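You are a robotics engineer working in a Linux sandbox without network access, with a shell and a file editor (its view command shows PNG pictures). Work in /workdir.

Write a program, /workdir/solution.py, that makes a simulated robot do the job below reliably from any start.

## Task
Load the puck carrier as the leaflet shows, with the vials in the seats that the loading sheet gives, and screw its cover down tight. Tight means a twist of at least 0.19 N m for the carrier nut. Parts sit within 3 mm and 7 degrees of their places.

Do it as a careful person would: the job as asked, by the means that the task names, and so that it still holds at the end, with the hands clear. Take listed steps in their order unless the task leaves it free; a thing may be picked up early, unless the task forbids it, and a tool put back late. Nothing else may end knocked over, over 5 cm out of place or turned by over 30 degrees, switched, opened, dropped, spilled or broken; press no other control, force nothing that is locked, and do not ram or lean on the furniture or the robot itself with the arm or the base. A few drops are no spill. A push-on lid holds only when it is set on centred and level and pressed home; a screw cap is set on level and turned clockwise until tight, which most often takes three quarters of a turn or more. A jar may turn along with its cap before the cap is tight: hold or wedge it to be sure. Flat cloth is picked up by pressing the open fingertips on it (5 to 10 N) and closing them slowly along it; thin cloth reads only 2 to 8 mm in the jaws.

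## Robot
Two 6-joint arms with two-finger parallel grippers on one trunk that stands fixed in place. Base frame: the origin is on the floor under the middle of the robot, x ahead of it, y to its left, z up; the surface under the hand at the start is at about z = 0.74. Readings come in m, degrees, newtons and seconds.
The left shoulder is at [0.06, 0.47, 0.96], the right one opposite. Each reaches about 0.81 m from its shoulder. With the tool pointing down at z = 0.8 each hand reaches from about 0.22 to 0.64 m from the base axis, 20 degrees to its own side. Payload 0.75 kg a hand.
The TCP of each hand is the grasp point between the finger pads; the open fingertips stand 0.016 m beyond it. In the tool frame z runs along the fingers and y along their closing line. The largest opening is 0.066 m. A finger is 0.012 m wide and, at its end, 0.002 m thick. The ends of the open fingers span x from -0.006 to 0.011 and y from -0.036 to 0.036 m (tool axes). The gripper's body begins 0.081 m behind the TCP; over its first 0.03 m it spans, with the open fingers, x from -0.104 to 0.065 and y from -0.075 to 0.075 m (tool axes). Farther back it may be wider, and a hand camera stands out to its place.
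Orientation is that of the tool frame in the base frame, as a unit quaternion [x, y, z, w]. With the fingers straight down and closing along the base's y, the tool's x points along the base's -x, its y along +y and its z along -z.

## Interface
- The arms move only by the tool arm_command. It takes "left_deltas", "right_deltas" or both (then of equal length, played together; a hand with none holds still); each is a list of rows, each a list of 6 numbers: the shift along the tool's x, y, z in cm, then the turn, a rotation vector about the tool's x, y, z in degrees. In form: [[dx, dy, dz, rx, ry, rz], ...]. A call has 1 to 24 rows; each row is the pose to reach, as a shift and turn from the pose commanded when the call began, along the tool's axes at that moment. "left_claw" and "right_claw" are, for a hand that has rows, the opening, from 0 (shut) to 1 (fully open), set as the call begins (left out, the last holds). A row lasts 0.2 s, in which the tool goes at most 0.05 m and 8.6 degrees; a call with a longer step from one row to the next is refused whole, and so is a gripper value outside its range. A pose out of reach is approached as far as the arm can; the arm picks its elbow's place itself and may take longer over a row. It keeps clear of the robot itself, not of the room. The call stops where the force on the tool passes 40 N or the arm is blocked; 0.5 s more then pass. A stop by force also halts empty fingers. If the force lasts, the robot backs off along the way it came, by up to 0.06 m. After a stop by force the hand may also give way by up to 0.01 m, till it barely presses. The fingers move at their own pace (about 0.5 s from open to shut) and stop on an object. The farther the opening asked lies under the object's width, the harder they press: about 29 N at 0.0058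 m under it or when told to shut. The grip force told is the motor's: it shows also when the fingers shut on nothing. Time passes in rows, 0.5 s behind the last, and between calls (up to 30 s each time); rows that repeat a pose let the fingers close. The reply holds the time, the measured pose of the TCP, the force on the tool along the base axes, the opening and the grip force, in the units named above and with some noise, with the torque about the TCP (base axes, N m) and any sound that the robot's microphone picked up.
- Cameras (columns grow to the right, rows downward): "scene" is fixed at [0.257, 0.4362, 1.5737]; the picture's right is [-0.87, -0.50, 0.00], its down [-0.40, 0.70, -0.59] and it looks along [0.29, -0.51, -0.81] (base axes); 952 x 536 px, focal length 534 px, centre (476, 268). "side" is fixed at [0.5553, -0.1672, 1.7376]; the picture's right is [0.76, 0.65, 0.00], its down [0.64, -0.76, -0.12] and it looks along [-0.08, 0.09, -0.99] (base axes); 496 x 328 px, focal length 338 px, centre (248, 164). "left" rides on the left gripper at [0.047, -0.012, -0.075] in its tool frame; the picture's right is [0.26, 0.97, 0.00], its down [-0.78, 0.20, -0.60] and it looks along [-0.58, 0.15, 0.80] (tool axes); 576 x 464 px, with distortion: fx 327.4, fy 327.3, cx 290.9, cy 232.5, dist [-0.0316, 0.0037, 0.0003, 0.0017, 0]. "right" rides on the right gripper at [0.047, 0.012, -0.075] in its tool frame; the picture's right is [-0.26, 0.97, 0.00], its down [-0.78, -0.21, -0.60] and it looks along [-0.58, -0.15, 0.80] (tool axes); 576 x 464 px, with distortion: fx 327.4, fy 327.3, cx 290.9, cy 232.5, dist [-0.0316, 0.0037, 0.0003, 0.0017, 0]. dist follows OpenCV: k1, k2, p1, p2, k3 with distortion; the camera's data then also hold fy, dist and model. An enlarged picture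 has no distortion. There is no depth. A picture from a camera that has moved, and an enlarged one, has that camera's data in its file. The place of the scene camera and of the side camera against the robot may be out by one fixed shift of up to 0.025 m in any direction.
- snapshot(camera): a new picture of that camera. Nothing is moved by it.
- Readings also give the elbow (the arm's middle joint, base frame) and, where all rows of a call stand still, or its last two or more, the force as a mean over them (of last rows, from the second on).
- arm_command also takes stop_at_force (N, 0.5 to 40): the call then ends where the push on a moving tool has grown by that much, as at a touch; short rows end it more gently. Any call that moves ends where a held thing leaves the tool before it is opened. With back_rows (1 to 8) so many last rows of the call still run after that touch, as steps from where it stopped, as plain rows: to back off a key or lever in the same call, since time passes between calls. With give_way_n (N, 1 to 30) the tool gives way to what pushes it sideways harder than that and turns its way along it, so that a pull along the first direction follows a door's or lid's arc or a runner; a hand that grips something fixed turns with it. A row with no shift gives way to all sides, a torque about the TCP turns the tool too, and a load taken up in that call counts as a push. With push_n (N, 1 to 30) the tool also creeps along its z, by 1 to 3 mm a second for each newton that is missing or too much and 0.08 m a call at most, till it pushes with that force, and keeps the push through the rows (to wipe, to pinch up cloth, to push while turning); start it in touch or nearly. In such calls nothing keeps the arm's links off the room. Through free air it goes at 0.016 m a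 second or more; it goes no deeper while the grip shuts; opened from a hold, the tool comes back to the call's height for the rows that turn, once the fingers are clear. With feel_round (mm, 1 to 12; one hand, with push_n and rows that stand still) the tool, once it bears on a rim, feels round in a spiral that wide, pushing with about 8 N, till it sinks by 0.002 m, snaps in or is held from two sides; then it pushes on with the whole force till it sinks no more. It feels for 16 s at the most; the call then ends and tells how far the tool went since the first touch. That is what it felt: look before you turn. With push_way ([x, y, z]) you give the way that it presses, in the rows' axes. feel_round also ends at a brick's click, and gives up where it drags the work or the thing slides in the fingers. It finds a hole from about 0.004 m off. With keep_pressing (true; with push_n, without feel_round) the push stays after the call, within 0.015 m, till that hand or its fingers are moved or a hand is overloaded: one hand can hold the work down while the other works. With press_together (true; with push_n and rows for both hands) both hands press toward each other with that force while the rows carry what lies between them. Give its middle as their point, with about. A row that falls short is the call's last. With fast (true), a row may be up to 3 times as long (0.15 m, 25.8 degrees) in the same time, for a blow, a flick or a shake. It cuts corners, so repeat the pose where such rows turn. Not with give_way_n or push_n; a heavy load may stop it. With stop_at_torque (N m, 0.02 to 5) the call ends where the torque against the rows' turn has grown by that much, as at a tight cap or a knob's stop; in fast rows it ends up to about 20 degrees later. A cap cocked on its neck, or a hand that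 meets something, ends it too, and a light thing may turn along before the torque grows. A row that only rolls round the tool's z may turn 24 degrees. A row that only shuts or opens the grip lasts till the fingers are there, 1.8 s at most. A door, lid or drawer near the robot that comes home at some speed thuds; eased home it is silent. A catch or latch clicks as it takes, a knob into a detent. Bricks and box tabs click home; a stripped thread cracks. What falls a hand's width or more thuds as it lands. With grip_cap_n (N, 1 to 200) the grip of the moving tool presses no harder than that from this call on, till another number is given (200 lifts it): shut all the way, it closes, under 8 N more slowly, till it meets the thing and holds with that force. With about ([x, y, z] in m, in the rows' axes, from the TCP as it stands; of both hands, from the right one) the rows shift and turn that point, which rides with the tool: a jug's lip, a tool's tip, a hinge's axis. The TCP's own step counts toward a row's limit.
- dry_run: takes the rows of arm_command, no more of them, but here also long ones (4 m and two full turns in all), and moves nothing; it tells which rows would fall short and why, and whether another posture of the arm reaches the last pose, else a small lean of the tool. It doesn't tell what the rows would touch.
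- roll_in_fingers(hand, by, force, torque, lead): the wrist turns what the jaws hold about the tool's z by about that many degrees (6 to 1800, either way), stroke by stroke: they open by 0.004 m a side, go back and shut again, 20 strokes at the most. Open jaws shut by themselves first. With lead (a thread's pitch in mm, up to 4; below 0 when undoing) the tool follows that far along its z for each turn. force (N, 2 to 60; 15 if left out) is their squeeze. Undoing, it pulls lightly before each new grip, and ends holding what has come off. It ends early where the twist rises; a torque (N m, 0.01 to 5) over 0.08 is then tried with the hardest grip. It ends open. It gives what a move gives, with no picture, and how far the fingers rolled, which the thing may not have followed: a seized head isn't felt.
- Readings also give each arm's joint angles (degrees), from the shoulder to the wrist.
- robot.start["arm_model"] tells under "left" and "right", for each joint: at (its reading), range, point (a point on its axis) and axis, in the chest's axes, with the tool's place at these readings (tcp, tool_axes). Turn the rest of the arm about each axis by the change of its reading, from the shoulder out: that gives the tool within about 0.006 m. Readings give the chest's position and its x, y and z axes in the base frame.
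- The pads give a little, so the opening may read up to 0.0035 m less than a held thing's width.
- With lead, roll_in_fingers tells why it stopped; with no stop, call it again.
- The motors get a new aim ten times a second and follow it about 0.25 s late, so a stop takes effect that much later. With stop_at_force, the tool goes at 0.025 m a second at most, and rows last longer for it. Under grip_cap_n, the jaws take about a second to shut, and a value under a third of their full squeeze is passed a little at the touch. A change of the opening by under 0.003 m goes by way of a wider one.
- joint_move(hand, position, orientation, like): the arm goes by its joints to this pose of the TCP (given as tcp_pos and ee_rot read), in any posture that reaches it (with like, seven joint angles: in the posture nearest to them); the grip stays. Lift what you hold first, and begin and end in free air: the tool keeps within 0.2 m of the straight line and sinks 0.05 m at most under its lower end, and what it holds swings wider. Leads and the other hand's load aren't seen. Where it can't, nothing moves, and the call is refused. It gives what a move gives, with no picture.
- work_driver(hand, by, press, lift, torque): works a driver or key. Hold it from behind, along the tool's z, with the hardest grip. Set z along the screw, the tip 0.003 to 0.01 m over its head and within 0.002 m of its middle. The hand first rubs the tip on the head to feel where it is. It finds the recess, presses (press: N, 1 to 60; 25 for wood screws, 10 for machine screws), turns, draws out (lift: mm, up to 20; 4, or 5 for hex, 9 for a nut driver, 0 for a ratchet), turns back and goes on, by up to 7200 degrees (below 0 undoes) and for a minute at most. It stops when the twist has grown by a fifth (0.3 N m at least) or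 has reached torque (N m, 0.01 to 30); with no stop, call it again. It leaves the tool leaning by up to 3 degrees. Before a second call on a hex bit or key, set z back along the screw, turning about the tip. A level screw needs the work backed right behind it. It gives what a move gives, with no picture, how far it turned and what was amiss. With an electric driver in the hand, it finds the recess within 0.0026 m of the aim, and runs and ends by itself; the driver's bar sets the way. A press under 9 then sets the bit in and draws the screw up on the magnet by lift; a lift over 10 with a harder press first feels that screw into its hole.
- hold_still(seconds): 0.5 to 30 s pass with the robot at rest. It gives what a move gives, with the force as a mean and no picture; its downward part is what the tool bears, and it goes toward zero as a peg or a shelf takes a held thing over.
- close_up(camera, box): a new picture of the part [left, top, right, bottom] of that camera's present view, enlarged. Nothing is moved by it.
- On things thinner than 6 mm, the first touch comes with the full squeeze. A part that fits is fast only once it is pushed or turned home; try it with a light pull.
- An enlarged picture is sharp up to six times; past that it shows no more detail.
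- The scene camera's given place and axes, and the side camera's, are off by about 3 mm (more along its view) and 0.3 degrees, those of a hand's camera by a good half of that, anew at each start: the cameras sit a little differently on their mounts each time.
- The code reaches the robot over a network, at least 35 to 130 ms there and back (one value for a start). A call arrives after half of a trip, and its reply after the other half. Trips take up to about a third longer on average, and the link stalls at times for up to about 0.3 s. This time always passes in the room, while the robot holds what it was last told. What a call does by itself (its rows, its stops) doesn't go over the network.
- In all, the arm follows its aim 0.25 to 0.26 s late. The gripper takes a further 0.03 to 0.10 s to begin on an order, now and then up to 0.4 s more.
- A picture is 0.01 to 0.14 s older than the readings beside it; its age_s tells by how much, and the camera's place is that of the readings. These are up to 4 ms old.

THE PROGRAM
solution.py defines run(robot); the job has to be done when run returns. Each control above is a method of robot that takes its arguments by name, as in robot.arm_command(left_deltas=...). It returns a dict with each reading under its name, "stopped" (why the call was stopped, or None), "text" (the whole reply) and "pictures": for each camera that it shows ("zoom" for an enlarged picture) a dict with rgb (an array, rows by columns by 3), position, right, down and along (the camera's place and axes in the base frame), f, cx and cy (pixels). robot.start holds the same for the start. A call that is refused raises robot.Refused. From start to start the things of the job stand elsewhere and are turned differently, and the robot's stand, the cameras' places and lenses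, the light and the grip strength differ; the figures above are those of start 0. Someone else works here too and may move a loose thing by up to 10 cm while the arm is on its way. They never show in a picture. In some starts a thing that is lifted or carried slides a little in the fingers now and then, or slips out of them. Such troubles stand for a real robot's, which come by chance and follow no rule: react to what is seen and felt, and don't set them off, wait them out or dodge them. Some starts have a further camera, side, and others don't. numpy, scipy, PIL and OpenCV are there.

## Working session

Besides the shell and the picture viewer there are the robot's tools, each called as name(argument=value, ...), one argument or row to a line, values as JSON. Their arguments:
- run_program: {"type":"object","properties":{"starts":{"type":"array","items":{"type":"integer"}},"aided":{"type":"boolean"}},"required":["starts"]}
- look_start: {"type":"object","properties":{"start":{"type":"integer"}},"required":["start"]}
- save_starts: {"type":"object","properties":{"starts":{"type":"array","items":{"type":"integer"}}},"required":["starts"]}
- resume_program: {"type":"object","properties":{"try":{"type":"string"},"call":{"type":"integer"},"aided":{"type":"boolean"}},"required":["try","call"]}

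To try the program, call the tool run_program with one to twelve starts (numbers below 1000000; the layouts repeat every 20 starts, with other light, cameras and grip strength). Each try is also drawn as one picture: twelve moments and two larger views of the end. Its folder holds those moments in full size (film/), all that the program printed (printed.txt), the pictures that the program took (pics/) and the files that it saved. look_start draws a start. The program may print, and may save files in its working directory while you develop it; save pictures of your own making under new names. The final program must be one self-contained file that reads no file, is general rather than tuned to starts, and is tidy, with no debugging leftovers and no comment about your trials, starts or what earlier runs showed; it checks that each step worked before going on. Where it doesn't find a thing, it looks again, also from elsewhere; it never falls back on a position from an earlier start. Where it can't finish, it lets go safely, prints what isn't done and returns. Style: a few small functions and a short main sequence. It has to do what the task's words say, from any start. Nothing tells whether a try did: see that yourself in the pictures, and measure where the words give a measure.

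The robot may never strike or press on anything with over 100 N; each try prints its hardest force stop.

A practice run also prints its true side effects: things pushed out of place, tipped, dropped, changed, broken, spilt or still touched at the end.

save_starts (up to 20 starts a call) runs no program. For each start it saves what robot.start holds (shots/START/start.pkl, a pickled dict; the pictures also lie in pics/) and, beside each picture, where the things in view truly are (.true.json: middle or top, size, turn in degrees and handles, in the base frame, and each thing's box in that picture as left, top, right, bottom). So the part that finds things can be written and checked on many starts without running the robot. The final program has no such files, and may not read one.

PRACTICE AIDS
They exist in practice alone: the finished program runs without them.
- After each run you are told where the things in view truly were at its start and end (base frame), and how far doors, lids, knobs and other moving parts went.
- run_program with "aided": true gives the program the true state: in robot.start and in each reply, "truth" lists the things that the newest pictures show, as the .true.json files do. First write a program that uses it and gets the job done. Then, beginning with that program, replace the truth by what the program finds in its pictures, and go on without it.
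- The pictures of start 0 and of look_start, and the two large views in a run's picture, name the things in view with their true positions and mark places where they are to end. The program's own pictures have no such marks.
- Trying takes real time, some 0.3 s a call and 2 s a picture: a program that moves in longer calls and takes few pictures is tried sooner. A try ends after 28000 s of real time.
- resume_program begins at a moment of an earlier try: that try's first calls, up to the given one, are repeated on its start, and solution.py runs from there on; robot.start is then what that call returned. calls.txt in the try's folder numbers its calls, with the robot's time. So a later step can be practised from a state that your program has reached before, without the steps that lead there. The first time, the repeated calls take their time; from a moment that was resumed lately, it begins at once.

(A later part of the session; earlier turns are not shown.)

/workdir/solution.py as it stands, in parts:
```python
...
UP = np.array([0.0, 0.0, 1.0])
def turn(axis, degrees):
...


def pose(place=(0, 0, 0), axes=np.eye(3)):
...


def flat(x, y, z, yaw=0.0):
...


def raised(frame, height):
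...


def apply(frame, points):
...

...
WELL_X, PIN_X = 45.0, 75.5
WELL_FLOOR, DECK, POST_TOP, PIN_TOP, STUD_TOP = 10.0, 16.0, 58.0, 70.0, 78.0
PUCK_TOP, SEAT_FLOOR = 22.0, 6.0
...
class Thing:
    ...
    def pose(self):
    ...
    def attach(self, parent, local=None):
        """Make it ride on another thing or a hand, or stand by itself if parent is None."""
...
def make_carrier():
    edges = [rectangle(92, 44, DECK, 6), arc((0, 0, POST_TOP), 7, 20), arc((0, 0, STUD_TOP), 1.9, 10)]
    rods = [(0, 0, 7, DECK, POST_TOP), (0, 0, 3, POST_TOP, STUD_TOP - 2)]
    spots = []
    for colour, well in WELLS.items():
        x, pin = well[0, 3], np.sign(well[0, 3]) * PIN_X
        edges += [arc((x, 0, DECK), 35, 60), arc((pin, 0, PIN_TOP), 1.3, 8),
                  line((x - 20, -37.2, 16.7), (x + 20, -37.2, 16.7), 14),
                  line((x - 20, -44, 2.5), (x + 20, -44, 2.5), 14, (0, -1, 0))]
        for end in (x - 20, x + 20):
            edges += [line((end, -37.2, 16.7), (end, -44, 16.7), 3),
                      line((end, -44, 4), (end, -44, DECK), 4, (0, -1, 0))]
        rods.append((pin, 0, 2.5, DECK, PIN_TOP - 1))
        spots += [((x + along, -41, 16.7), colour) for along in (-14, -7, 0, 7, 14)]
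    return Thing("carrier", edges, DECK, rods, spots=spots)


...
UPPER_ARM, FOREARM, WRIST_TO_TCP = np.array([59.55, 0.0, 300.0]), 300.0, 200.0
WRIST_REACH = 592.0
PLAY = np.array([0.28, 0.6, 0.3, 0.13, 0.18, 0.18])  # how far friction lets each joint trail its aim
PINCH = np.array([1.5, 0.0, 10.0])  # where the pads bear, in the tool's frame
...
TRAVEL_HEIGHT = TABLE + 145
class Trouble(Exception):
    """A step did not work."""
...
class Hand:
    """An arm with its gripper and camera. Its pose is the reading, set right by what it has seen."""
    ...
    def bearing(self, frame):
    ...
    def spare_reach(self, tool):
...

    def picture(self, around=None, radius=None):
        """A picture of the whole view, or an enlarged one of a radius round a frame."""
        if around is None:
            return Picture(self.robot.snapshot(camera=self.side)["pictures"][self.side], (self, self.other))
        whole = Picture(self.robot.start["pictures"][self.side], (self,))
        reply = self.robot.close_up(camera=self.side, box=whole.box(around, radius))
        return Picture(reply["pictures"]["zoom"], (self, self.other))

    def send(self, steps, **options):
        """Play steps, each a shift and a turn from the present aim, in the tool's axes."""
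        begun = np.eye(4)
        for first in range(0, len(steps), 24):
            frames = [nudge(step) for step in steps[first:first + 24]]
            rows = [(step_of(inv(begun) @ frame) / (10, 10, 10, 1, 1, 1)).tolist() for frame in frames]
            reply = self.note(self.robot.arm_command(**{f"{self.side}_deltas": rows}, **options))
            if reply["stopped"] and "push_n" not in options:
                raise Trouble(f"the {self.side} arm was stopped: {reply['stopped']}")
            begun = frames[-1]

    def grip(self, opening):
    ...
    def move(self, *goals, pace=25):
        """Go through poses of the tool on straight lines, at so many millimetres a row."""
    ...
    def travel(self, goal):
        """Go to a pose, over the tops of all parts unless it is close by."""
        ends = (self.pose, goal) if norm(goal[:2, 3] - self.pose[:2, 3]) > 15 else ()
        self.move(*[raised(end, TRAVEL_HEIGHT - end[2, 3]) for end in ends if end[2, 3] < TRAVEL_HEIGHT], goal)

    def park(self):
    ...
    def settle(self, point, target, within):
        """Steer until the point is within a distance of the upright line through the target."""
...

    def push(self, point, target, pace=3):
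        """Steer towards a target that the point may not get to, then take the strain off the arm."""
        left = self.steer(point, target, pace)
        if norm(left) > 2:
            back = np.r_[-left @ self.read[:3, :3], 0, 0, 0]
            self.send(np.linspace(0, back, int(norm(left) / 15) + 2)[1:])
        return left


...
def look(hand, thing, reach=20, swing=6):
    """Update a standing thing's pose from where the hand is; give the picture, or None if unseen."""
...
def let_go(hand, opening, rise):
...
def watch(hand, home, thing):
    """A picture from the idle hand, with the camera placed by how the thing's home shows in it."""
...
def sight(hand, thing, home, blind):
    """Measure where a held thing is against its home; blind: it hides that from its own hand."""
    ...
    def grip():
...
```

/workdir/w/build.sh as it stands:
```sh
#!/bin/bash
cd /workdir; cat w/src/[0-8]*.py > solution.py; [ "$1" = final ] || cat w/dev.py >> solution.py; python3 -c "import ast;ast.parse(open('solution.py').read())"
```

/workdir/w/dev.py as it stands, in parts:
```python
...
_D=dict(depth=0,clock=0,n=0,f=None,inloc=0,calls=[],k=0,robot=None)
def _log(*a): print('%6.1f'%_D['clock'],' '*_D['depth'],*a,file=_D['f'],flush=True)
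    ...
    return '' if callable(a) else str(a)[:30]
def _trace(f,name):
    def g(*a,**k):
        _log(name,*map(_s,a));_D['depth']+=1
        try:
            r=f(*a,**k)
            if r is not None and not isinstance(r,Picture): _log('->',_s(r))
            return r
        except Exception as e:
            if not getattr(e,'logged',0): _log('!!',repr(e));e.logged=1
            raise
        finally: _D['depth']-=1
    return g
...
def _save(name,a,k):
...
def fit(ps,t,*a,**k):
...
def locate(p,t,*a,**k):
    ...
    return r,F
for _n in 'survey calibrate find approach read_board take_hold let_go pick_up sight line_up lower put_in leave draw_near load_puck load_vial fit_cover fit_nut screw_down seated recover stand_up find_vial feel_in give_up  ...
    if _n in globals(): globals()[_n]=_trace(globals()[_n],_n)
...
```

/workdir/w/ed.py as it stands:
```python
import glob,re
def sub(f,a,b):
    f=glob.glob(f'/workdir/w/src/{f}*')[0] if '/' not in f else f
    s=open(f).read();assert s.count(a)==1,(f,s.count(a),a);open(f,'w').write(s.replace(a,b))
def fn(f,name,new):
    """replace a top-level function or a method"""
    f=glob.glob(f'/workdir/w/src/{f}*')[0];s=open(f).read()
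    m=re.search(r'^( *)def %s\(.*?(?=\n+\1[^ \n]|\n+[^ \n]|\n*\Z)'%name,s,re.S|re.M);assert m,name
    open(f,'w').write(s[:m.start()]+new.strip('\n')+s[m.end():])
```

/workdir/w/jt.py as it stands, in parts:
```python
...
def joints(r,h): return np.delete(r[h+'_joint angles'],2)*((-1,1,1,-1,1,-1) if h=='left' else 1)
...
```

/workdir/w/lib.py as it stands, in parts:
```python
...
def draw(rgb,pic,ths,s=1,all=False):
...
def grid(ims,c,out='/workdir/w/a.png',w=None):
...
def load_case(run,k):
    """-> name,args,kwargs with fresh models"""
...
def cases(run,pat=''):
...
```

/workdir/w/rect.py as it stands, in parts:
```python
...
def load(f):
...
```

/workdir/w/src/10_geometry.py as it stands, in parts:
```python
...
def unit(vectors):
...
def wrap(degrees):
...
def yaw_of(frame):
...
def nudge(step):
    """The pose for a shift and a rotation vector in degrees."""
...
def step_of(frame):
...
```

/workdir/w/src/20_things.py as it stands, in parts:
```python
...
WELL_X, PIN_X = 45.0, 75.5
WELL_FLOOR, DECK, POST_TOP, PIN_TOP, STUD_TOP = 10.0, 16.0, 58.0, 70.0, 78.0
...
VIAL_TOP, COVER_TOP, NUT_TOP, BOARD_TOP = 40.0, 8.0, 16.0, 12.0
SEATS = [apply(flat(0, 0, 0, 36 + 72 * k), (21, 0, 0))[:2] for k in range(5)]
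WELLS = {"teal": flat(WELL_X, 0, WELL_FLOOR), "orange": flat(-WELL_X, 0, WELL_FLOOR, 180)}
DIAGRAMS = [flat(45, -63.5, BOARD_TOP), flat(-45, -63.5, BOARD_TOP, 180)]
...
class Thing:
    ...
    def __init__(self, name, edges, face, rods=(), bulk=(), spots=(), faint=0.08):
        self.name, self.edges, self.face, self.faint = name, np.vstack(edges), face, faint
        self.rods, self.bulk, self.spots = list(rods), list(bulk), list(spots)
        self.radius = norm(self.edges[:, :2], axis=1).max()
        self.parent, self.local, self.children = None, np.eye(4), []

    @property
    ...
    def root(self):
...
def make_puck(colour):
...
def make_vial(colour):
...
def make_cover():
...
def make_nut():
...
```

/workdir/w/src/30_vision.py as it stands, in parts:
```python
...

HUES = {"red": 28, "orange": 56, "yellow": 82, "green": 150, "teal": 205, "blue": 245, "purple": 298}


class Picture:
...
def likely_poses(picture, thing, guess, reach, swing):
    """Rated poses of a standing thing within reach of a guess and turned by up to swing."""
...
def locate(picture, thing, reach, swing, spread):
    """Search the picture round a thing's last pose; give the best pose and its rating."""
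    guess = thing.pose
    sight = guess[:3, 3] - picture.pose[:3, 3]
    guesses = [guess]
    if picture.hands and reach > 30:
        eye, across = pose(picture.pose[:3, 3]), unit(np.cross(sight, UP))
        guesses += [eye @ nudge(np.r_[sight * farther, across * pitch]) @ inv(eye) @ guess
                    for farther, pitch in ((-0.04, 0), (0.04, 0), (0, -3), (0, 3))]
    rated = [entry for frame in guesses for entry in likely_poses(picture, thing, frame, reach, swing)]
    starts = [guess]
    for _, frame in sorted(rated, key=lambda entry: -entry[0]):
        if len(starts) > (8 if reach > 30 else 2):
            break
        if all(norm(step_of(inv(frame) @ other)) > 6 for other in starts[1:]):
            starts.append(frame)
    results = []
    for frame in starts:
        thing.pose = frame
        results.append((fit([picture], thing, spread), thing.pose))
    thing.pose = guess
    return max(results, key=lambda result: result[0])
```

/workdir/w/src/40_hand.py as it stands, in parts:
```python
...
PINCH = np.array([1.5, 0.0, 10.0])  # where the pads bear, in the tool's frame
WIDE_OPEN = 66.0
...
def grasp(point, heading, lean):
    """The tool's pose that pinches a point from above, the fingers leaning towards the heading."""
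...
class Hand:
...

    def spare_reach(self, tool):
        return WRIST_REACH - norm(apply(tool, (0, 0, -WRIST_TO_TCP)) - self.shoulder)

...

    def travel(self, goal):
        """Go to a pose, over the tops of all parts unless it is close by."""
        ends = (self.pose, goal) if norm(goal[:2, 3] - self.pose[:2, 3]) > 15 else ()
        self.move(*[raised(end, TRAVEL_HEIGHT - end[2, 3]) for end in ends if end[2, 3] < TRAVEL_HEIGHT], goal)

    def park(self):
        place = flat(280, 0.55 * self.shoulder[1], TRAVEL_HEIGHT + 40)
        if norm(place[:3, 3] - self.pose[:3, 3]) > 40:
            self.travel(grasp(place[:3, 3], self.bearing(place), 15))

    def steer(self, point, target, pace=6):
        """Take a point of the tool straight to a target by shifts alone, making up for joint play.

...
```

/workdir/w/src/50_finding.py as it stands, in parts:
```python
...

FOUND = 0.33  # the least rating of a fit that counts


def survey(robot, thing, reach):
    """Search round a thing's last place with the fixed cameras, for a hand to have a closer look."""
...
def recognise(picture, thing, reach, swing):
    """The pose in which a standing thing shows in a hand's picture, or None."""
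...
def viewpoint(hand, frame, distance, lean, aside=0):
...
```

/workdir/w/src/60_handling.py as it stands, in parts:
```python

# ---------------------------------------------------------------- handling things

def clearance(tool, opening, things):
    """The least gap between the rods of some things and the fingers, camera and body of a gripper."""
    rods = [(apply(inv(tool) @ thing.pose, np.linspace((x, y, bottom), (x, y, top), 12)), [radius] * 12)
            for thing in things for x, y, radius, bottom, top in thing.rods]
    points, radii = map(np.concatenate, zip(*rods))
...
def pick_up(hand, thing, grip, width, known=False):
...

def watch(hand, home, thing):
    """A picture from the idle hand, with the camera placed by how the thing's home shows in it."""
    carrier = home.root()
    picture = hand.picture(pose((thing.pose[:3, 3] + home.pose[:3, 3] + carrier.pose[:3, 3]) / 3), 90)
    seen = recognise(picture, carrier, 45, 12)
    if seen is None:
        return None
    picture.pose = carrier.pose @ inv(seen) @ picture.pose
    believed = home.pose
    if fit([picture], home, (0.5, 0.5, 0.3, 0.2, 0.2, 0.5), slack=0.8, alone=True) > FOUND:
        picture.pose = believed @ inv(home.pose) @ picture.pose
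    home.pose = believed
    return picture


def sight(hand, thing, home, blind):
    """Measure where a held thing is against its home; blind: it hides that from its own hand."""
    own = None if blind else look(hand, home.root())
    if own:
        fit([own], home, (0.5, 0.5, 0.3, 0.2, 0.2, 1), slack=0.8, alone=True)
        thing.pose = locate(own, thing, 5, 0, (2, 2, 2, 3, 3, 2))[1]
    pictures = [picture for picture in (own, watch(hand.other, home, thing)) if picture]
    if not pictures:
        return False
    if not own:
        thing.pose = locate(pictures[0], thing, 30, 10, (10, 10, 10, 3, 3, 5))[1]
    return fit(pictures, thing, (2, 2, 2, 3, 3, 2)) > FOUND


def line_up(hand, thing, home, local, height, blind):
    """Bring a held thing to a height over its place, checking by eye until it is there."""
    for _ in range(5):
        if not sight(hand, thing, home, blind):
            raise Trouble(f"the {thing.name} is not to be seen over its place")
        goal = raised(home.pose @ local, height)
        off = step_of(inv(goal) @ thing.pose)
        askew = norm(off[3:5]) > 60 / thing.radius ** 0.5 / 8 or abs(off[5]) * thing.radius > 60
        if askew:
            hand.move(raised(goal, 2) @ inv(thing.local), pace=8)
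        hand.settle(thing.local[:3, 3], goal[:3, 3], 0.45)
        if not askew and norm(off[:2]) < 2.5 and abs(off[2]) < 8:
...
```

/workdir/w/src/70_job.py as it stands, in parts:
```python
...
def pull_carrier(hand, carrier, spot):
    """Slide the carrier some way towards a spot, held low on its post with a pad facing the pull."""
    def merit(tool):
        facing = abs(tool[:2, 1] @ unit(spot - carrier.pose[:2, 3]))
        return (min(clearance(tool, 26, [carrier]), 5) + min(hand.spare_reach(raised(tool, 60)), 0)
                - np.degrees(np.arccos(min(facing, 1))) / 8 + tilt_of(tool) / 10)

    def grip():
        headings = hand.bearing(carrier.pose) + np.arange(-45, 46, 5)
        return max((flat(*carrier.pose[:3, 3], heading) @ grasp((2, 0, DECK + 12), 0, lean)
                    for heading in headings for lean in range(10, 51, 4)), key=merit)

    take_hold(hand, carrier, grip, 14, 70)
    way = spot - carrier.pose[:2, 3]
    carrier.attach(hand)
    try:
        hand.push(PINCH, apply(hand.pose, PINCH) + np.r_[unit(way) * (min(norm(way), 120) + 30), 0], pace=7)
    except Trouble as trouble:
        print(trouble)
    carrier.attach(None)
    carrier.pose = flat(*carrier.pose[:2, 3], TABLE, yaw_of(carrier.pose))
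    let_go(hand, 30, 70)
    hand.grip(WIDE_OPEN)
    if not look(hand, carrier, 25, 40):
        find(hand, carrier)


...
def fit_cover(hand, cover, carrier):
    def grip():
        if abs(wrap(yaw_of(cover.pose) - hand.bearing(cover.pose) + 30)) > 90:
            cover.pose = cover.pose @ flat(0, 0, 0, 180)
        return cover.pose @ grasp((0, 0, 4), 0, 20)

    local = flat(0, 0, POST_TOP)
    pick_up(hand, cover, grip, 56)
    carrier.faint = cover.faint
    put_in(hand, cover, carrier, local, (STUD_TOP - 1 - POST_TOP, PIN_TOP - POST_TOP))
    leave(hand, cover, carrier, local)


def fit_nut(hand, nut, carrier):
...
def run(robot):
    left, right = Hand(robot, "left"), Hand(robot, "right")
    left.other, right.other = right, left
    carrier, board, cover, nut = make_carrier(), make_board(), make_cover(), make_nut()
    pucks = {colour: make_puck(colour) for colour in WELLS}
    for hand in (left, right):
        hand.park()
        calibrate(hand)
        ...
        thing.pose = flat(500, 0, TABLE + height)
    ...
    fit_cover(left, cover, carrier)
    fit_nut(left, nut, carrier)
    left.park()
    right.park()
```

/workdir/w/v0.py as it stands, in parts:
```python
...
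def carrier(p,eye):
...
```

```bash
cd /workdir && python3 - <<'EOF'
exec(open('w/ed.py').read())
sub('20','58.0, 70.0, 78.0','58.0, 70.0, 76.3')
sub('20','POST_TOP, STUD_TOP - 2)]','POST_TOP, STUD_TOP - 1)]')
sub('40','[0.28, 0.6, 0.3, 0.13, 0.18, 0.18]','[0.33, 0.74, 0.43, 0.12, 0.14, 0.18]')
sub('40','''            if reply["stopped"] and "push_n" not in options:
                raise Trouble(f"the {self.side} arm was stopped: {reply['stopped']}")
            begun = frames[-1]
''','''            if reply["stopped"] and "stop_at_torque" not in options:
                raise Trouble(f"the {self.side} arm was stopped: {reply['stopped']}")
            begun = frames[-1]
        return reply
''')
sub('40','''        self.move(*[raised(end, TRAVEL_HEIGHT - end[2, 3]) for end in ends if end[2, 3] < TRAVEL_HEIGHT], goal)
''','''        tops = [raised(end, TRAVEL_HEIGHT - end[2, 3]) for end in ends if end[2, 3] < TRAVEL_HEIGHT]
        self.move(*map(self.within_reach, tops), goal)
''')
sub('40','''    def picture(self, around''','''    def within_reach(self, tool):
        inward = turn("z", self.bearing(tool @ pose(-UP * WRIST_TO_TCP)))[:, 0]
        return pose(inward * 1.2 * min(self.spare_reach(tool), 0)) @ tool

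    def picture(self, around''')
sub('40','''    def push(self, point''','''    def roll(self, degrees, pace, sink=0.0, **options):
        """Roll the wrist, clockwise as seen from above, at so many degrees a row."""
        steps = np.linspace(0, (0, 0, sink, 0, 0, degrees), int(abs(degrees) / pace) + 2)
        return self.send(steps[1:], **options)

    def push(self, point''')
s=open('w/dev.py').read()
s=s.replace('''        _log(name,*map(_s,a));_D['depth']+=1''','''        _log(name,*map(_s,a),*(['@call',len(_D['calls']),_save(name,[x for x in a if not callable(x)],{})] if name in _STEPS else []));_D['depth']+=1''')
s=s.replace("def _trace(f,name):","_STEPS='load_puck load_vial fit_cover fit_nut screw_down recover regain'.split()\ndef _trace(f,name):")
s+='''def _restore(robot,run,k):
    name,a,kw=_pickle.load(open(f'/workdir/runs/{run}/raw/c%04d.pkl'%k,'rb'));memo={}
    st=dict(robot.start);st['pictures']={}
    for c in('left','right','scene','side'):
        try: r=robot.snapshot(camera=c);st['pictures'][c]=r['pictures'][c];st.update({x:y for x,y in r.items() if x!='pictures'})
        except robot.Refused: pass
    robot.start=st
    def un(o):
        if isinstance(o,dict) and '@' in o:
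            if id(o) in memo or o['@']=='Picture': return memo.get(id(o))
            if o['@']=='Thing':
                w=o['name'].split();t=memo[id(o)]=globals()['make_'+w[-1]](*w[:1]*(w[-1] in('puck','vial')))
                for k in('parent','local','children'): t.__dict__[k]=un(o[k])
                return t
            t=memo[id(o)]=Hand(robot,o['side'])
            for k in('skew','mount','trail','children','other'): t.__dict__[k]=un(o[k])
            return t
        if isinstance(o,(list,tuple)): return type(o)(un(x) for x in o)
        return o
    return un(a)
'''
open('w/dev.py','w').write(s)
EOF
sed -n 140,147p runs/012_start2/calls.txt
w/build.sh; cat >> solution.py <<'EOF'
def _run(robot):
    nut=_restore(robot,'012_start2',89)[1];carrier=_restore(robot,'012_start2',88)[1];hand=nut.parent;carrier.faint=.03
    place=lambda:carrier.pose@flat(0,0,66)
    def rep(tag,r): print(tag,r['stopped'],'q5 %.1f'%hand.joints[5],'M',r['left_moment'],'F',r['left_wrist_force'],'tcp',hand.pose[:3,3]-place()[:3,3],'w %.1f'%hand.opening)
    sight(hand,nut,carrier,True);nut.attach(carrier)
    def height():
        nut.attach(None);p=watch(hand.other,carrier,nut);nut.attach(carrier)
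        r=fit([p],nut,(.3,.3,2,1,1,.1));print('   nut',nut.local[:3,3]-[0,0,66],'%.2f'%r)
    for s in range(10):
        r=hand.roll(135-hand.joints[5],12,sink=2,stop_at_torque=.12);rep('stroke',r)
        if r['stopped']: break
        hand.grip(44);hand.roll(-270,23);height()
        hand.settle(np.array([0,0,10.]),apply(nut.pose,(0,0,11)),1)
        hand.grip(0)
    for s in range(14):
        r=hand.roll(4,5);rep('step',r)
        if abs(r['left_moment'][2])>.45: break
    hand.grip(44);height()
    let_go(hand,44,50)
EOF
```

```text
140 182.5 s arm_command
141 183.3 s arm_command
142 184.1 s arm_command
143 185.7 s arm_command
144 186.4 s arm_command
145 186.5 s snapshot
146 186.8 s close_up
147 216.7 s roll_in_fingers
```

resume_program(
  try="012_start2",
  call=144,
)

```text
start 2: the program ran to its end; ended at 335 s after 98 calls; force stops 0; side effects: none; picture: runs/014_start2/film.png
truly, at the start (base frame, m): puck carrier middle [0.534, -0.035, 0.779], turned -110.0 degrees; orange vial puck middle [0.486, 0.158, 0.763], turned 99.0 degrees; teal vial puck middle [0.455, 0.274, 0.763], turned -69.0 degrees; red sample vial middle [0.635, -0.286, 0.763], turned 87.0 degrees; yellow sample vial middle [0.589, -0.208, 0.763], turned 87.0 degrees; blue sample vial middle [0.581, -0.36, 0.763], turned 87.0 degrees; green sample vial middle [0.639, -0.211, 0.763], turned 87.0 degrees; black sample vial middle [0.585, -0.284, 0.763], turned 87.0 degrees; green sample vial middle [0.583, -0.322, 0.763], turned 87.0 degrees; blue sample vial middle [0.631, -0.362, 0.763], turned 87.0 degrees; red sample vial middle [0.587, -0.246, 0.763], turned 87.0 degrees; yellow sample vial middle [0.633, -0.324, 0.763], turned 87.0 degrees;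 carrier cover middle [0.595, 0.249, 0.763], turned -75.0 degrees; carrier nut middle [0.524, 0.23, 0.76], turned 105.0 degrees; vial board middle [0.55, -0.282, 0.746], turned -93.0 degrees; purple sample vial middle [0.637, -0.248, 0.763], turned 87.0 degrees
truly, at the end (base frame, m): puck carrier middle [0.319, 0.026, 0.779], turned -106.0 degrees; orange vial puck middle [0.486, 0.158, 0.763], turned 99.0 degrees; teal vial puck middle [0.455, 0.274, 0.763], turned -69.0 degrees; red sample vial middle [0.635, -0.286, 0.763], turned 87.0 degrees; yellow sample vial middle [0.589, -0.208, 0.763], turned 87.0 degrees; blue sample vial middle [0.581, -0.36, 0.763], turned 87.0 degrees; green sample vial middle [0.639, -0.211, 0.763], turned 87.0 degrees; black sample vial middle [0.585, -0.284, 0.763], turned 87.0 degrees; green sample vial middle [0.583, -0.322, 0.763], turned 87.0 degrees; blue sample vial middle [0.631, -0.362, 0.763], turned 87.0 degrees; red sample vial middle [0.587, -0.246, 0.763], turned 87.0 degrees; yellow sample vial middle [0.633, -0.324, 0.763], turned 87.0 degrees; carrier cover middle [0.319, 0.026, 0.803], turned -106.0 degrees; carrier nut middle [0.319, 0.026, 0.815], turned -3.0 degrees; puck board middle [0.529, 0.231, 0.75], turned -75.0 degrees; vial board middle [0.55, -0.282, 0.746], turned -93.0 degrees
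stroke None q5 134.2 M [0.21, 0.02, 0.11] F [3.1, -5.9, -0.4] tcp [ 1.1  0.8 27.1] w 23.8
   nut [ 2.5 -0.5  6.7] 0.61
stroke None q5 134.2 M [0.34, -0.07, 0.05] F [2.4, -3.5, -0.8] tcp [ 1.9  0.5 26.2] w 23.6
   nut [ 2.5 -0.6  5.9] 0.59
stroke None q5 134.0 M [0.14, -0.1, 0.09] F [2.9, -2.9, -0.3] tcp [ 2.7  0.4 27.1] w 23.5
   nut [ 2.5 -0.6  5.3] 0.62
stroke None q5 134.3 M [0.21, -0.09, 0.02] F [3.6, -4.9, 0.0] tcp [ 2.5  0.4 25.3] w 23.4
   nut [ 2.6 -0.5  4.6] 0.63
stroke None q5 134.7 M [0.12, -0.13, 0.08] F [0.5, -1.3, -0.3] tcp [ 2.2  0.4 25.2] w 23.4
   nut [ 2.6 -0.5  3.9] 0.60
stroke None q5 134.1 M [0.22, -0.05, 0.07] F [2.0, -0.5, 0.3] tcp [ 2.7  0.4 24.3] w 23.5
   nut [ 2.7 -0.6  3.2] 0.61
stroke None q5 134.0 M [0.34, -0.05, 0.06] F [1.0, 0.5, 4.3] tcp [ 3.   0.2 22.6] w 23.5
   nut [ 2.7 -0.6  2.4] 0.61
stroke None q5 134.5 M [0.33, -0.02, 0.05] F [-2.5, 4.4, 0.7] tcp [ 1.7  0.3 22.9] w 23.5
   nut [ 2.8 -0.6  1.8] 0.60
stroke stopped in row 18 (left hand): the torque grew by the amount asked; the commanded pose is now the measured one q5 57.4 M [-0.1, -0.1, -0.22] F [0.1, 0.5, 0.6] tcp [ 1.4  3.5 21.5] w 23.5
step None q5 59.5 M [0.02, -0.13, 0.25] F [0.3, -0.7, 0.0] tcp [ 1.4  3.5 21.5] w 23.5
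step None q5 63.6 M [0.01, -0.09, 0.32] F [1.1, 0.2, -0.4] tcp [ 1.7  3.8 21.5] w 23.5
step None q5 68.0 M [0.08, -0.07, 0.29] F [1.3, -0.3, -0.1] tcp [ 2.5  4.  21.4] w 22.8
step None q5 71.9 M [0.05, -0.05, 0.13] F [1.0, -1.0, 0.0] tcp [ 3.   4.  21.4] w 23.1
step None q5 75.9 M [0.02, -0.04, 0.18] F [2.0, 0.3, -0.2] tcp [ 3.7  4.6 21.5] w 22.5
step None q5 79.7 M [0.06, 0.01, 0.22] F [2.6, -0.2, -0.3] tcp [ 4.5  4.7 21.4] w 22.3
step None q5 83.8 M [0.21, 0.02, 0.37] F [1.7, -0.6, -0.4] tcp [ 5.2  4.7 21.2] w 21.7
step None q5 87.8 M [0.09, 0.01, 0.12] F [3.5, -3.2, 0.6] tcp [ 5.4  4.5 21.2] w 21.9
step None q5 91.9 M [0.08, -0.02, 0.21] F [3.7, -2.8, -0.1] tcp [ 6.1  4.7 21.4] w 21.0
step None q5 95.6 M [0.18, -0.04, 0.06] F [3.5, -2.3, 0.0] tcp [ 7.   4.5 21.6] w 20.7
step None q5 98.8 M [0.08, -0.01, 0.46] F [3.8, -4.8, 0.5] tcp [ 7.1  4.2 21.4] w 20.5
   nut [ 2.8 -0.6  1.4] 0.58
```

```bash
cd /workdir && python3 - <<'EOF'
import pickle
c=pickle.load(open('/workdir/runs/014_start2/calls.pkl','rb'))
for i,(n,k,r) in enumerate(c):
    if 74<i<82: print(i+1,n,r['clock'],[x for x in k],r['left_gripper_force'],r['stopped'])
EOF
grep -n " 31[0-9]\.\| 32[0-2]\." runs/014_start2/calls.txt; grep "fit c" runs/014_start2/log.txt | tail -4; grep -h "claw.* 0.0 ->" runs/01[012]*/log.txt | awk '{print $NF}' | sort -n | uniq | tr '\n' ' '
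```

```text
76 arm_command 306.5 ['left_deltas', 'left_claw'] 0.1 None
77 arm_command 309.6 ['left_deltas'] 0.0 None
223:223 311.6 s arm_command
224:224 312.4 s arm_command
225:225 313.2 s arm_command
226:226 314.2 s arm_command
227:227 320.3 s arm_command
228:228 321.1 s arm_command
229:229 321.9 s arm_command
230:230 322.7 s arm_command
 309.6  fit c27 (P18) carrier r=0.67 d [0.0 -0.0 0.0 0.0 -0.0 0.0]
 309.6  fit c28 (P18) nut r=0.60 d [0.0 0.0 -0.6 -0.1 -0.1 -0.0]
 330.4  fit c30 (P20) carrier r=0.66 d [0.1 -0.0 0.1 -0.0 -0.0 0.1]
 330.4  fit c31 (P20) nut r=0.58 d [0.0 -0.0 -0.4 0.3 0.1 0.0]
22.6 22.7 22.8 22.9 23.1 23.4 23.5 26.7 26.8 26.9 28.2 28.5 28.6 28.7 28.8 28.9 29.0 29.3 29.4 31.0 31.3 31.6 32.7 33.0 33.2 Traceback (most recent call last):
  File "<stdin>", line 4, in <module>
KeyError: 'clock'
```

```bash
cd /workdir && ls runs | tail -4 && grep -h "claw.* 0.0 ->" runs/014_start2/log.txt | tail -1
w/build.sh; cat >> solution.py <<'EOF'
def _run(robot):
    nut=_restore(robot,'012_start2',89)[1];carrier=_restore(robot,'012_start2',88)[1];hand=nut.parent;carrier.faint=.03
    place=lambda:carrier.pose@flat(0,0,66)
    nut.attach(carrier,flat(0,0,66.5))
    def yaw():
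        r=robot.snapshot(camera='right');t=[x for x in r['truth'] if 'nut' in str(x.get('name'))];return t
    def regrip(z,x):
        hand.grip(44)
        p=look(hand,carrier);r=fit([p],nut,(1,1,.5,1,1,.1));print('nut',nut.local[:3,3],'%.2f'%r)
        hand.settle(np.array([x,0,10.]),apply(nut.pose,(0,0,z)),.7);hand.grip(0)
        print('in tool',(inv(hand.pose)@nut.pose)[:3,3],'w %.1f'%hand.opening)
    def steps(n,d):
        out=[]
        for s in range(n):
            r=hand.roll(d,5);out.append('%.0f:%.2f/%.1f'%(hand.joints[5],r['left_moment'][2],hand.opening))
        print(*out);print(yaw()[0] if not _D.get('y') else [v for k,v in yaw()[0].items() if 'turn' in k or 'yaw' in k]);_D['y']=1
    regrip(8,1)
    hand.roll(20-hand.joints[5],12)
    regrip(8,1);steps(18,3)
    regrip(8,1);steps(10,2)
    regrip(8,3);steps(10,2)
    regrip(13,3);steps(10,2)
    let_go(hand,44,50)
EOF
```

```text
012_start4
013_start0
013_start1
014_start2
 314.2  claw call#82 0.0 -> 23.5 30.8
```

resume_program(
  try="014_start2",
  call=222,
  aided=true,
)

```text
start 2: the program ran to its end; ended at 374 s after 87 calls; force stops 0; side effects: none; picture: runs/015_start2/film.png
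truly, at the start (base frame, m): puck carrier middle [0.534, -0.035, 0.779], turned -110.0 degrees; orange vial puck middle [0.486, 0.158, 0.763], turned 99.0 degrees; teal vial puck middle [0.455, 0.274, 0.763], turned -69.0 degrees; red sample vial middle [0.635, -0.286, 0.763], turned 87.0 degrees; yellow sample vial middle [0.589, -0.208, 0.763], turned 87.0 degrees; blue sample vial middle [0.581, -0.36, 0.763], turned 87.0 degrees; green sample vial middle [0.639, -0.211, 0.763], turned 87.0 degrees; black sample vial middle [0.585, -0.284, 0.763], turned 87.0 degrees; green sample vial middle [0.583, -0.322, 0.763], turned 87.0 degrees; blue sample vial middle [0.631, -0.362, 0.763], turned 87.0 degrees; red sample vial middle [0.587, -0.246, 0.763], turned 87.0 degrees; yellow sample vial middle [0.633, -0.324, 0.763], turned 87.0 degrees; carrier cover middle [0.595, 0.249, 0.763], turned -75.0 degrees; carrier nut middle [0.524, 0.23, 0.76], turned 105.0 degrees; vial board middle [0.55, -0.282, 0.746], turned -93.0 degrees; purple sample vial middle [0.637, -0.248, 0.763], turned 87.0 degrees
truly, at the end (base frame, m): puck carrier middle [0.319, 0.026, 0.779], turned -105.0 degrees; orange vial puck middle [0.486, 0.158, 0.763], turned 99.0 degrees; teal vial puck middle [0.455, 0.274, 0.763], turned -69.0 degrees; red sample vial middle [0.635, -0.286, 0.763], turned 87.0 degrees; yellow sample vial middle [0.589, -0.208, 0.763], turned 87.0 degrees; blue sample vial middle [0.581, -0.36, 0.763], turned 87.0 degrees; green sample vial middle [0.639, -0.211, 0.763], turned 87.0 degrees; black sample vial middle [0.585, -0.284, 0.763], turned 87.0 degrees; green sample vial middle [0.583, -0.322, 0.763], turned 87.0 degrees; blue sample vial middle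 [0.631, -0.362, 0.763], turned 87.0 degrees; red sample vial middle [0.587, -0.246, 0.763], turned 87.0 degrees; yellow sample vial middle [0.633, -0.324, 0.763], turned 87.0 degrees; carrier cover middle [0.32, 0.026, 0.803], turned -106.0 degrees; carrier nut middle [0.319, 0.026, 0.815], turned -5.0 degrees; puck board middle [0.529, 0.231, 0.75], turned -75.0 degrees; vial board middle [0.55, -0.282, 0.746], turned -93.0 degrees
nut [-0.1 -0.  66.4] 0.68
in tool [ 1.3 -0.2 17.2] w 23.5
nut [-0.3 -0.4 66.5] 0.59
in tool [ 0.7  0.6 17.8] w 23.5
22:0.03/23.5 25:0.05/23.4 28:0.06/23.4 31:0.07/23.4 34:0.05/23.4 37:0.13/23.4 40:0.10/23.4 43:0.15/23.4 46:0.12/23.4 49:0.16/23.4 52:0.18/23.4 55:0.19/23.4 58:0.22/23.4 61:0.28/23.4 64:0.30/23.4 67:0.33/23.5 70:0.37/23.5 73:0.38/23.6
{'name': 'carrier nut', 'centre': [0.319, 0.026, 0.815], 'size': [0.025, 0.025, 0.016], 'yaw': -1.0, 'tilt': 0, 'foot_top_z': [0.807, 0.823]}
nut [-0.  -0.1 66.4] 0.59
in tool [ 1.1 -0.  17.8] w 23.8
75:0.25/23.8 77:0.20/23.9 79:0.22/23.9 81:0.18/23.8 83:0.16/23.5 85:0.16/23.5 87:0.18/23.4 89:0.16/23.4 91:0.23/23.8 92:0.27/23.8
[-2.0]
nut [ 0.1  0.1 66.5] 0.59
in tool [ 2.9  0.4 17.5] w 23.2
95:0.33/23.5 97:0.27/23.5 99:0.27/23.5 101:0.24/23.6 103:0.22/23.6 105:0.20/23.5 107:0.24/23.5 109:0.20/23.5 111:0.27/23.5 113:0.30/23.6
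[-4.0]
nut [ 0.2  0.2 66.4] 0.63
in tool [ 3.2  0.1 23.9] w 23.9
115:0.35/23.9 116:0.37/24.0 119:0.33/24.0 121:0.35/24.0 123:0.28/24.0 125:0.22/24.1 127:0.21/24.1 129:0.19/24.0 131:0.15/23.8 133:0.12/23.8
[-5.0]
```

```bash
cd /workdir && cp -r w/src w/src_012 && python3 - <<'EOF'
exec(open('w/ed.py').read())
fn('40','travel','''
    def travel(self, goal):
        """Go to a pose, over the tops of all parts unless it is close by."""
        ends = (self.pose, goal) if norm(goal[:2, 3] - self.pose[:2, 3]) > 15 else ()
        tops = [raised(end, max(TRAVEL_HEIGHT - end[2, 3], 0)) for end in ends]
        if tops and abs(self.swing(goal) - self.swing(self.pose)) > 130:
            halfway = pose((tops[0] + tops[1])[:3, 3] / 2)
            tops.insert(1, grasp(halfway[:3, 3], self.bearing(halfway), 10))
        self.move(*map(self.within_reach, tops), goal)
        if norm(goal[:3, 3] - self.pose[:3, 3]) > 50:
            raise Trouble(f"the {self.side} arm does not get where it is sent")
''')
sub('40','''    def spare_reach(self, tool):''','''    def swing(self, tool):
        """How far a pose of the tool is turned from the arm's own direction."""
        return wrap(yaw_of(tool) + 180 - self.bearing(tool))

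    def spare_reach(self, tool):''')
s=open('w/src/60_handling.py').read()
s=s[:s.index('def watch(')]+'''def watch(hand, home, thing):
    """A picture from the idle hand, with the camera placed by how the thing's home shows in it."""
    carrier = home.root()
    picture = hand.picture(pose((thing.pose[:3, 3] + home.pose[:3, 3] + carrier.pose[:3, 3]) / 3), 90)
    seen = recognise(picture, carrier, 45, 12)
    if seen is None:
        return None
    picture.pose = carrier.pose @ inv(seen) @ picture.pose
    believed = home.pose
    if fit([picture], home, SETTLED, slack=0.8, alone=True) > FOUND:
        picture.pose = believed @ inv(home.pose) @ picture.pose
    home.pose = believed
    return picture


def sight(hand, thing, home, blind=False):
    """Measure with both cameras where a thing is against its home, and tell whether it was seen.

    Blind means that the thing hides its home from the camera of the hand that holds it.
    """
    own = None if blind else look(hand, home.root())
    if own:
        fit([own], home, SETTLED, slack=0.8, alone=True)
    pictures = [picture for picture in (own, watch(hand.other, home, thing)) if picture]
    guess, results = thing.pose, [(FOUND, thing.pose)]
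    for picture in pictures:
        reach = 30 if thing.parent is hand and picture is not own else 6
        thing.pose = guess
        thing.pose = locate(picture, thing, reach, 10 * (not thing.round), (*[reach / 3] * 3, 3, 3, 3))[1]
        results.append((fit(pictures, thing, (2, 2, 2, 3, 3, 2)), thing.pose))
    rating, thing.pose = max(results, key=lambda result: result[0])
    return rating > FOUND


def line_up(hand, thing, home, local, height, blind):
    """Bring a held thing to a height over its place, checking by eye until it is there."""
    for _ in range(5):
        if not sight(hand, thing, home, blind):
            raise Trouble(f"the {thing.name} is not to be seen over its place")
        goal = raised(home.pose @ local, height)
        off = step_of(inv(goal) @ thing.pose)
        askew = norm(off[3:5]) > 2.2 if thing.round else norm(off[3:5]) > 1.3 or abs(off[5]) > 50 / thing.radius
        if askew:
            hand.move(raised(goal, 2) @ inv(thing.local), pace=8)
        hand.settle(thing.local[:3, 3], goal[:3, 3], 1.5 if askew else 0.55)
        if not askew and norm(off[:2]) < 2.5 and abs(off[2]) < 8:
            return


def ease_in(hand, thing, place, mouth):
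    """Lower a held thing in short steps, each aimed at its place; tell whether it gets past a height."""
    before = np.inf
    for _ in range(9):
        height = thing.pose[2, 3] - place[2, 3]
        if height < mouth - 3:
            return True
        hand.steer(thing.local[:3, 3], raised(place, height - (3.5 if height < before - 1.2 else 1))[:3, 3])
        before = height
    hand.steer(thing.local[:3, 3], thing.pose[:3, 3] + UP * 10)
    return False


def put_in(hand, thing, home, local, mouths, blind=False):
    """Carry a held thing to its place on its home and ease it past each height where it may catch."""
    hand.other.travel(viewpoint(hand.other, raised(home.pose @ local, 10), 215, 38))
    hand.travel(raised(home.pose @ local, mouths[0] + 20) @ inv(thing.local))
    for mouth in mouths:
        for _ in range(4):
            line_up(hand, thing, home, local, mouth + 3, blind)
            if ease_in(hand, thing, home.pose @ local, mouth):
                break
        else:
            raise Trouble(f"the {thing.name} does not go in")
    hand.push(thing.local[:3, 3], raised(home.pose @ local, -6)[:3, 3])


def leave(hand, thing, home, local):
    """Let go of a thing, draw the hand up and check that the thing sits in its place."""
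    thing.attach(home, local)
    let_go(hand, hand.opening + 7, 45)
    hand.grip(WIDE_OPEN)
    seen = sight(hand, thing, home)
    off = step_of(inv(local) @ thing.local)
    if not seen or norm(off[:3]) > 2.8 or norm(off[3:5]) > 6.5:
        raise Trouble(f"the {thing.name} does not sit in its place")
'''
s=s.replace('''handling things

''','''handling things

SETTLED = (0.5, 0.5, 0.3, 0.2, 0.2, 0.7)  # how unsure the pose of a thing is that sits in its place


''')
open('w/src/60_handling.py','w').write(s)
sub('20','''        self.radius = norm(self.edges[:, :2], axis=1).max()
''','''        self.radius = norm(self.edges[:, :2], axis=1).max()
        self.round = np.allclose((self.edges[:, :2] * self.edges[:, 3:5]).sum(1), 0)
''')
sub('70','look(hand, carrier, 25, 40)','look(hand, carrier, 25, 60)')
sub('70','STUD_TOP - 1 - POST_TOP','STUD_TOP - POST_TOP')
sub('30','(8 if reach > 30 else 2)','(8 if reach > 30 else 4)')
fn('70','fit_nut','''
def set_nut(hand, nut, carrier):
    def grip():
        nut.pose = flat(*nut.pose[:3, 3], hand.bearing(nut.pose))
        return nut.pose @ grasp(NUT_GRIP, 0, 0)

    pick_up(hand, nut, grip, 25)
    local = flat(0, 0, STUD_TOP - LEAD_IN, hand.other.bearing(carrier.pose) - 170 - yaw_of(carrier.pose))
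    put_in(hand, nut, carrier, local, (LEAD_IN,))
    hand.roll(STROKE_END - hand.joints[5], 12, sink=2, stop_at_torque=0.12)
    nut.attach(carrier, local)


def tighten(hand):
    """Turn on in small steps until the twist is firm; give the greatest twist that was felt."""
    twists = [0]
    while len(twists) < 7 and max(twists) < FIRM_TWIST:
        twists.append(hand.roll(4, 5)[f"{hand.side}_moment"][2])
    return max(twists)


def screw_down(hand, nut, carrier):
    """Run the nut down its stud stroke by stroke and tighten it on the cover."""
    twists = []
    for _ in range(16):
        hand.grip(44)
        hand.roll(-STROKE_END - hand.joints[5], 23)
        if not sight(hand, nut, carrier):
            raise Trouble("the nut is not to be seen on its stud")
        hand.settle(PINCH, apply(nut.pose, NUT_GRIP), 1)
        hand.grip(0)
        if hand.roll(2 * STROKE_END, 12, sink=2, stop_at_torque=0.12)["stopped"]:
            twists.append(tighten(hand))
            if max(twists) > (FIRM_TWIST if len(twists) < 4 else LEAST_TWIST):
                return leave(hand, nut, carrier, flat(0, 0, POST_TOP + COVER_TOP))
    raise Trouble("the nut does not get tight")
''')
sub('70','''from above

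''','''from above
NUT_GRIP = (0, 0, NUT_TOP - 7)
LEAD_IN = 4.8  # how far the nut slides onto the stud before its thread begins
STROKE_END = 142
FIRM_TWIST, LEAST_TWIST = 0.31, 0.24  # N m as read, which includes the wrist's own friction

''')
sub('70','''    fit_nut(left, nut, carrier)
''','''    set_nut(left, nut, carrier)
    screw_down(left, nut, carrier)
''')
sub('20','''WELLS = {"teal": flat(WELL_X, 0, WELL_FLOOR), "orange": flat(-WELL_X, 0, WELL_FLOOR, 180)}''','''WELLS = {"orange": flat(-WELL_X, 0, WELL_FLOOR, 180), "teal": flat(WELL_X, 0, WELL_FLOOR)}''')
s=open('w/dev.py').read()
s=s.replace("'survey calibrate","'ease_in set_nut tighten pull_carrier regain survey calibrate").replace("fit_nut screw_down recover regain'","set_nut screw_down recover regain'")
open('w/dev.py','w').write(s)
EOF
cat > w/t7.py <<'EOF'
exec(open('/workdir/w/lib.py').read())
print([t.round for t in(make_nut(),make_vial('red'),make_puck('teal'),make_cover())])
for k in(31,32,33):
    n,a,kw=load_case('012_start4',k);p,t=a[:2];g=t.pose
    r,F=locate(*a);print(k,'%.2f'%r,F[:3,3])
    for dx in(10,20,30):
        t.pose=g@flat(dx,0,0);r,F=locate(*a);print('   ',dx,'%.2f'%r,F[:3,3])
EOF
python3 w/t7.py
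```

```text
[True, True, False, False]
31 0.33 [603.59 228.28 761.76]
    10 0.33 [603.55 222.75 761.76]
    20 0.34 [603.56 223.08 761.83]
    30 0.29 [603.65 211.01 761.35]
32 0.40 [606.01 239.32 761.47]
    10 0.39 [606.01 238.31 761.41]
    20 0.39 [606.1  226.76 761.24]
    30 0.35 [606.24 212.03 760.78]
33 0.38 [607.76 240.3  764.1 ]
    10 0.40 [607.88 231.   764.22]
    20 0.39 [607.76 240.1  764.05]
    30 0.37 [607.91 229.37 764.07]
```

```bash
cd /workdir && cat > w/t7.py <<'EOF'
exec(open('/workdir/w/lib.py').read())
ims=[];rng=np.random.default_rng(0)
for k in(31,32,33):
    n,a,kw=load_case('012_start4',k);p,t=a[:2];g=t.pose;R=[]
    for i in range(300):
        t.pose=flat(605,215,760,yaw_of(g))@nudge(rng.normal(0,(10,4,4,1.5,1.5,2)));R.append((fit([p],t,a[4]),t.pose))
    R.sort(key=lambda r:-r[0]);print(k,[round(r[0],2) for r in R[:40:3]],R[0][1][:3,3],step_of(inv(g)@R[0][1]))
    t.pose=R[0][1];ims.append(draw(p.rgb,p,[t]))
grid(ims,3)
EOF
python3 w/t7.py
```

```text
31 [np.float64(0.5), np.float64(0.48), np.float64(0.47), np.float64(0.37), np.float64(0.36), np.float64(0.36), np.float64(0.35), np.float64(0.35), np.float64(0.34), np.float64(0.34), np.float64(0.33), np.float64(0.33), np.float64(0.33), np.float64(0.33)] [601.96 207.56 751.8 ] [13.88 -9.2  -6.54 -0.63 -1.38 -1.96]
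32 [np.float64(0.48), np.float64(0.47), np.float64(0.46), np.float64(0.39), np.float64(0.39), np.float64(0.38), np.float64(0.38), np.float64(0.37), np.float64(0.37), np.float64(0.37), np.float64(0.36), np.float64(0.36), np.float64(0.36), np.float64(0.35)] [605.05 211.49 753.46] [16.74  0.65 -8.21 -0.94  0.28  0.47]
33 [np.float64(0.48), np.float64(0.48), np.float64(0.48), np.float64(0.48), np.float64(0.47), np.float64(0.45), np.float64(0.43), np.float64(0.39), np.float64(0.37), np.float64(0.37), np.float64(0.37), np.float64(0.37), np.float64(0.36), np.float64(0.36)] [606.09 211.01 753.22] [28.16 -0.58 -8.3  -0.29  0.07  0.2 ]
```

View /workdir/w/a.png

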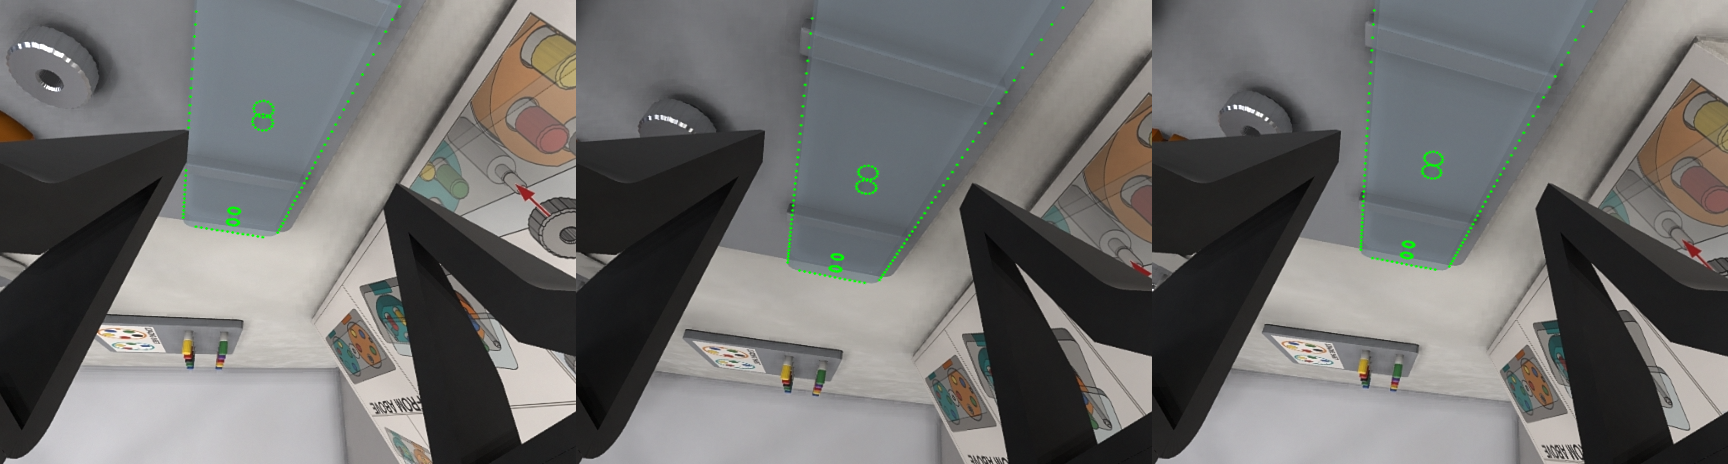

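```bash
cd /workdir && python3 - <<'EOF'
exec(open('w/ed.py').read())
fn('30','locate','''
def best_fit(picture, thing, rated, count, spread):
    """The rating and pose of the best fit from so many of the best rated poses that differ."""
    starts = []
    for _, frame in sorted(rated, key=lambda entry: -entry[0]):
        if len(starts) < count and all(norm(step_of(inv(frame) @ other)) > 5 for other in starts):
            starts.append(frame)
    results = []
    for frame in starts:
        thing.pose = frame
        results.append((fit([picture], thing, spread), thing.pose))
    return max(results, key=lambda result: result[0])


def locate(picture, thing, reach, swing, spread):
    """Search the picture round a thing's last pose; give the best rating and its pose.

    Unless the find is sure, it also allows for a hand's camera being higher or steeper than read.
    """
    guess, count = thing.pose, 8 if swing == 180 else 3
    rated = [(np.inf, guess)] + likely_poses(picture, thing, guess, reach, swing)
    results = [best_fit(picture, thing, rated, count, spread)]
    if picture.hands and results[0][0] < SURE:
        eye, across = pose(picture.pose[:3, 3]), unit(np.cross(guess[:3, 3] - picture.pose[:3, 3], UP))
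        errors = [pose(UP * min(reach, 20) * share) for share in (-0.4, -0.2, 0.2, 0.4)]
        errors += [eye @ nudge(np.r_[0, 0, 0, across * pitch]) @ inv(eye) for pitch in (-3, 3) if reach > 30]
        for error in errors:
            rated = likely_poses(picture, thing, error @ guess, reach, swing)
            results.append(best_fit(picture, thing, rated, count // 3 + 1, spread))
    thing.pose = guess
    return max(results, key=lambda result: result[0])
''')
sub('30','"purple": 298}\n','"purple": 298}\nFOUND, SURE = 0.33, 0.53  # ratings of a fit: the least that counts, and one that leaves no doubt\n')
sub('50','FOUND = 0.33  # the least rating of a fit that counts\n\n\n','')
EOF
cat > w/t8.py <<'EOF'
exec(open('/workdir/w/lib.py').read())
import re
cv2.setNumThreads(1);T=0
for run in sys.argv[1:]:
  for k,l in cases(run,'locate'):
    if '400, 180' in l: continue
    n,a,kw=load_case(run,k);p,t=a[:2];g=t.pose;t0=time.process_time()
    r,F=locate(*a);T+=time.process_time()-t0;r0=float(re.search(r'r=(\S+)',l)[1]);F0=np.array(re.search(r'r=\S+ \[(.*?)\]',l)[1].split(),float)
    if norm(F[:3,3]-F0[:3])>2.5: print(run,k,t.name,a[2:4],r0,'-> %.2f'%r,F[:3,3]-F0[:3])
print(T)
EOF
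python3 w/t8.py 012_start4 012_start3 012_start1
```

```text
012_start4 20 carrier (25, 40) 0.21 -> 0.25 [ 0.08  3.92 -3.54]
012_start4 21 carrier (40, 12) 0.07 -> 0.08 [-1.08 -1.64  4.36]
012_start4 31 cover (20, 6) 0.33 -> 0.49 [ -1.67 -20.62  -9.87]
012_start4 32 cover (20, 6) 0.4 -> 0.48 [ -0.94 -27.76  -8.07]
012_start4 33 cover (20, 6) 0.38 -> 0.40 [ -1.8  -22.67 -11.13]
012_start4 36 cover (5, 0) 0.3 -> 0.39 [ 5.86  0.18 -3.77]
012_start3 22 carrier (25, 40) 0.22 -> 0.24 [-2.55  0.45  0.56]
012_start3 28 carrier (45, 12) 0.74 -> 0.61 [-1.48 -2.55  1.99]
012_start1 28 cover (20, 6) 0.39 -> 0.53 [  1.87 -16.22  -9.03]
012_start1 29 cover (20, 6) 0.42 -> 0.47 [  1.24 -15.43  -7.74]
012_start1 30 cover (20, 6) 0.41 -> 0.48 [  1.32 -15.37  -8.1 ]
115.24526344999998
```

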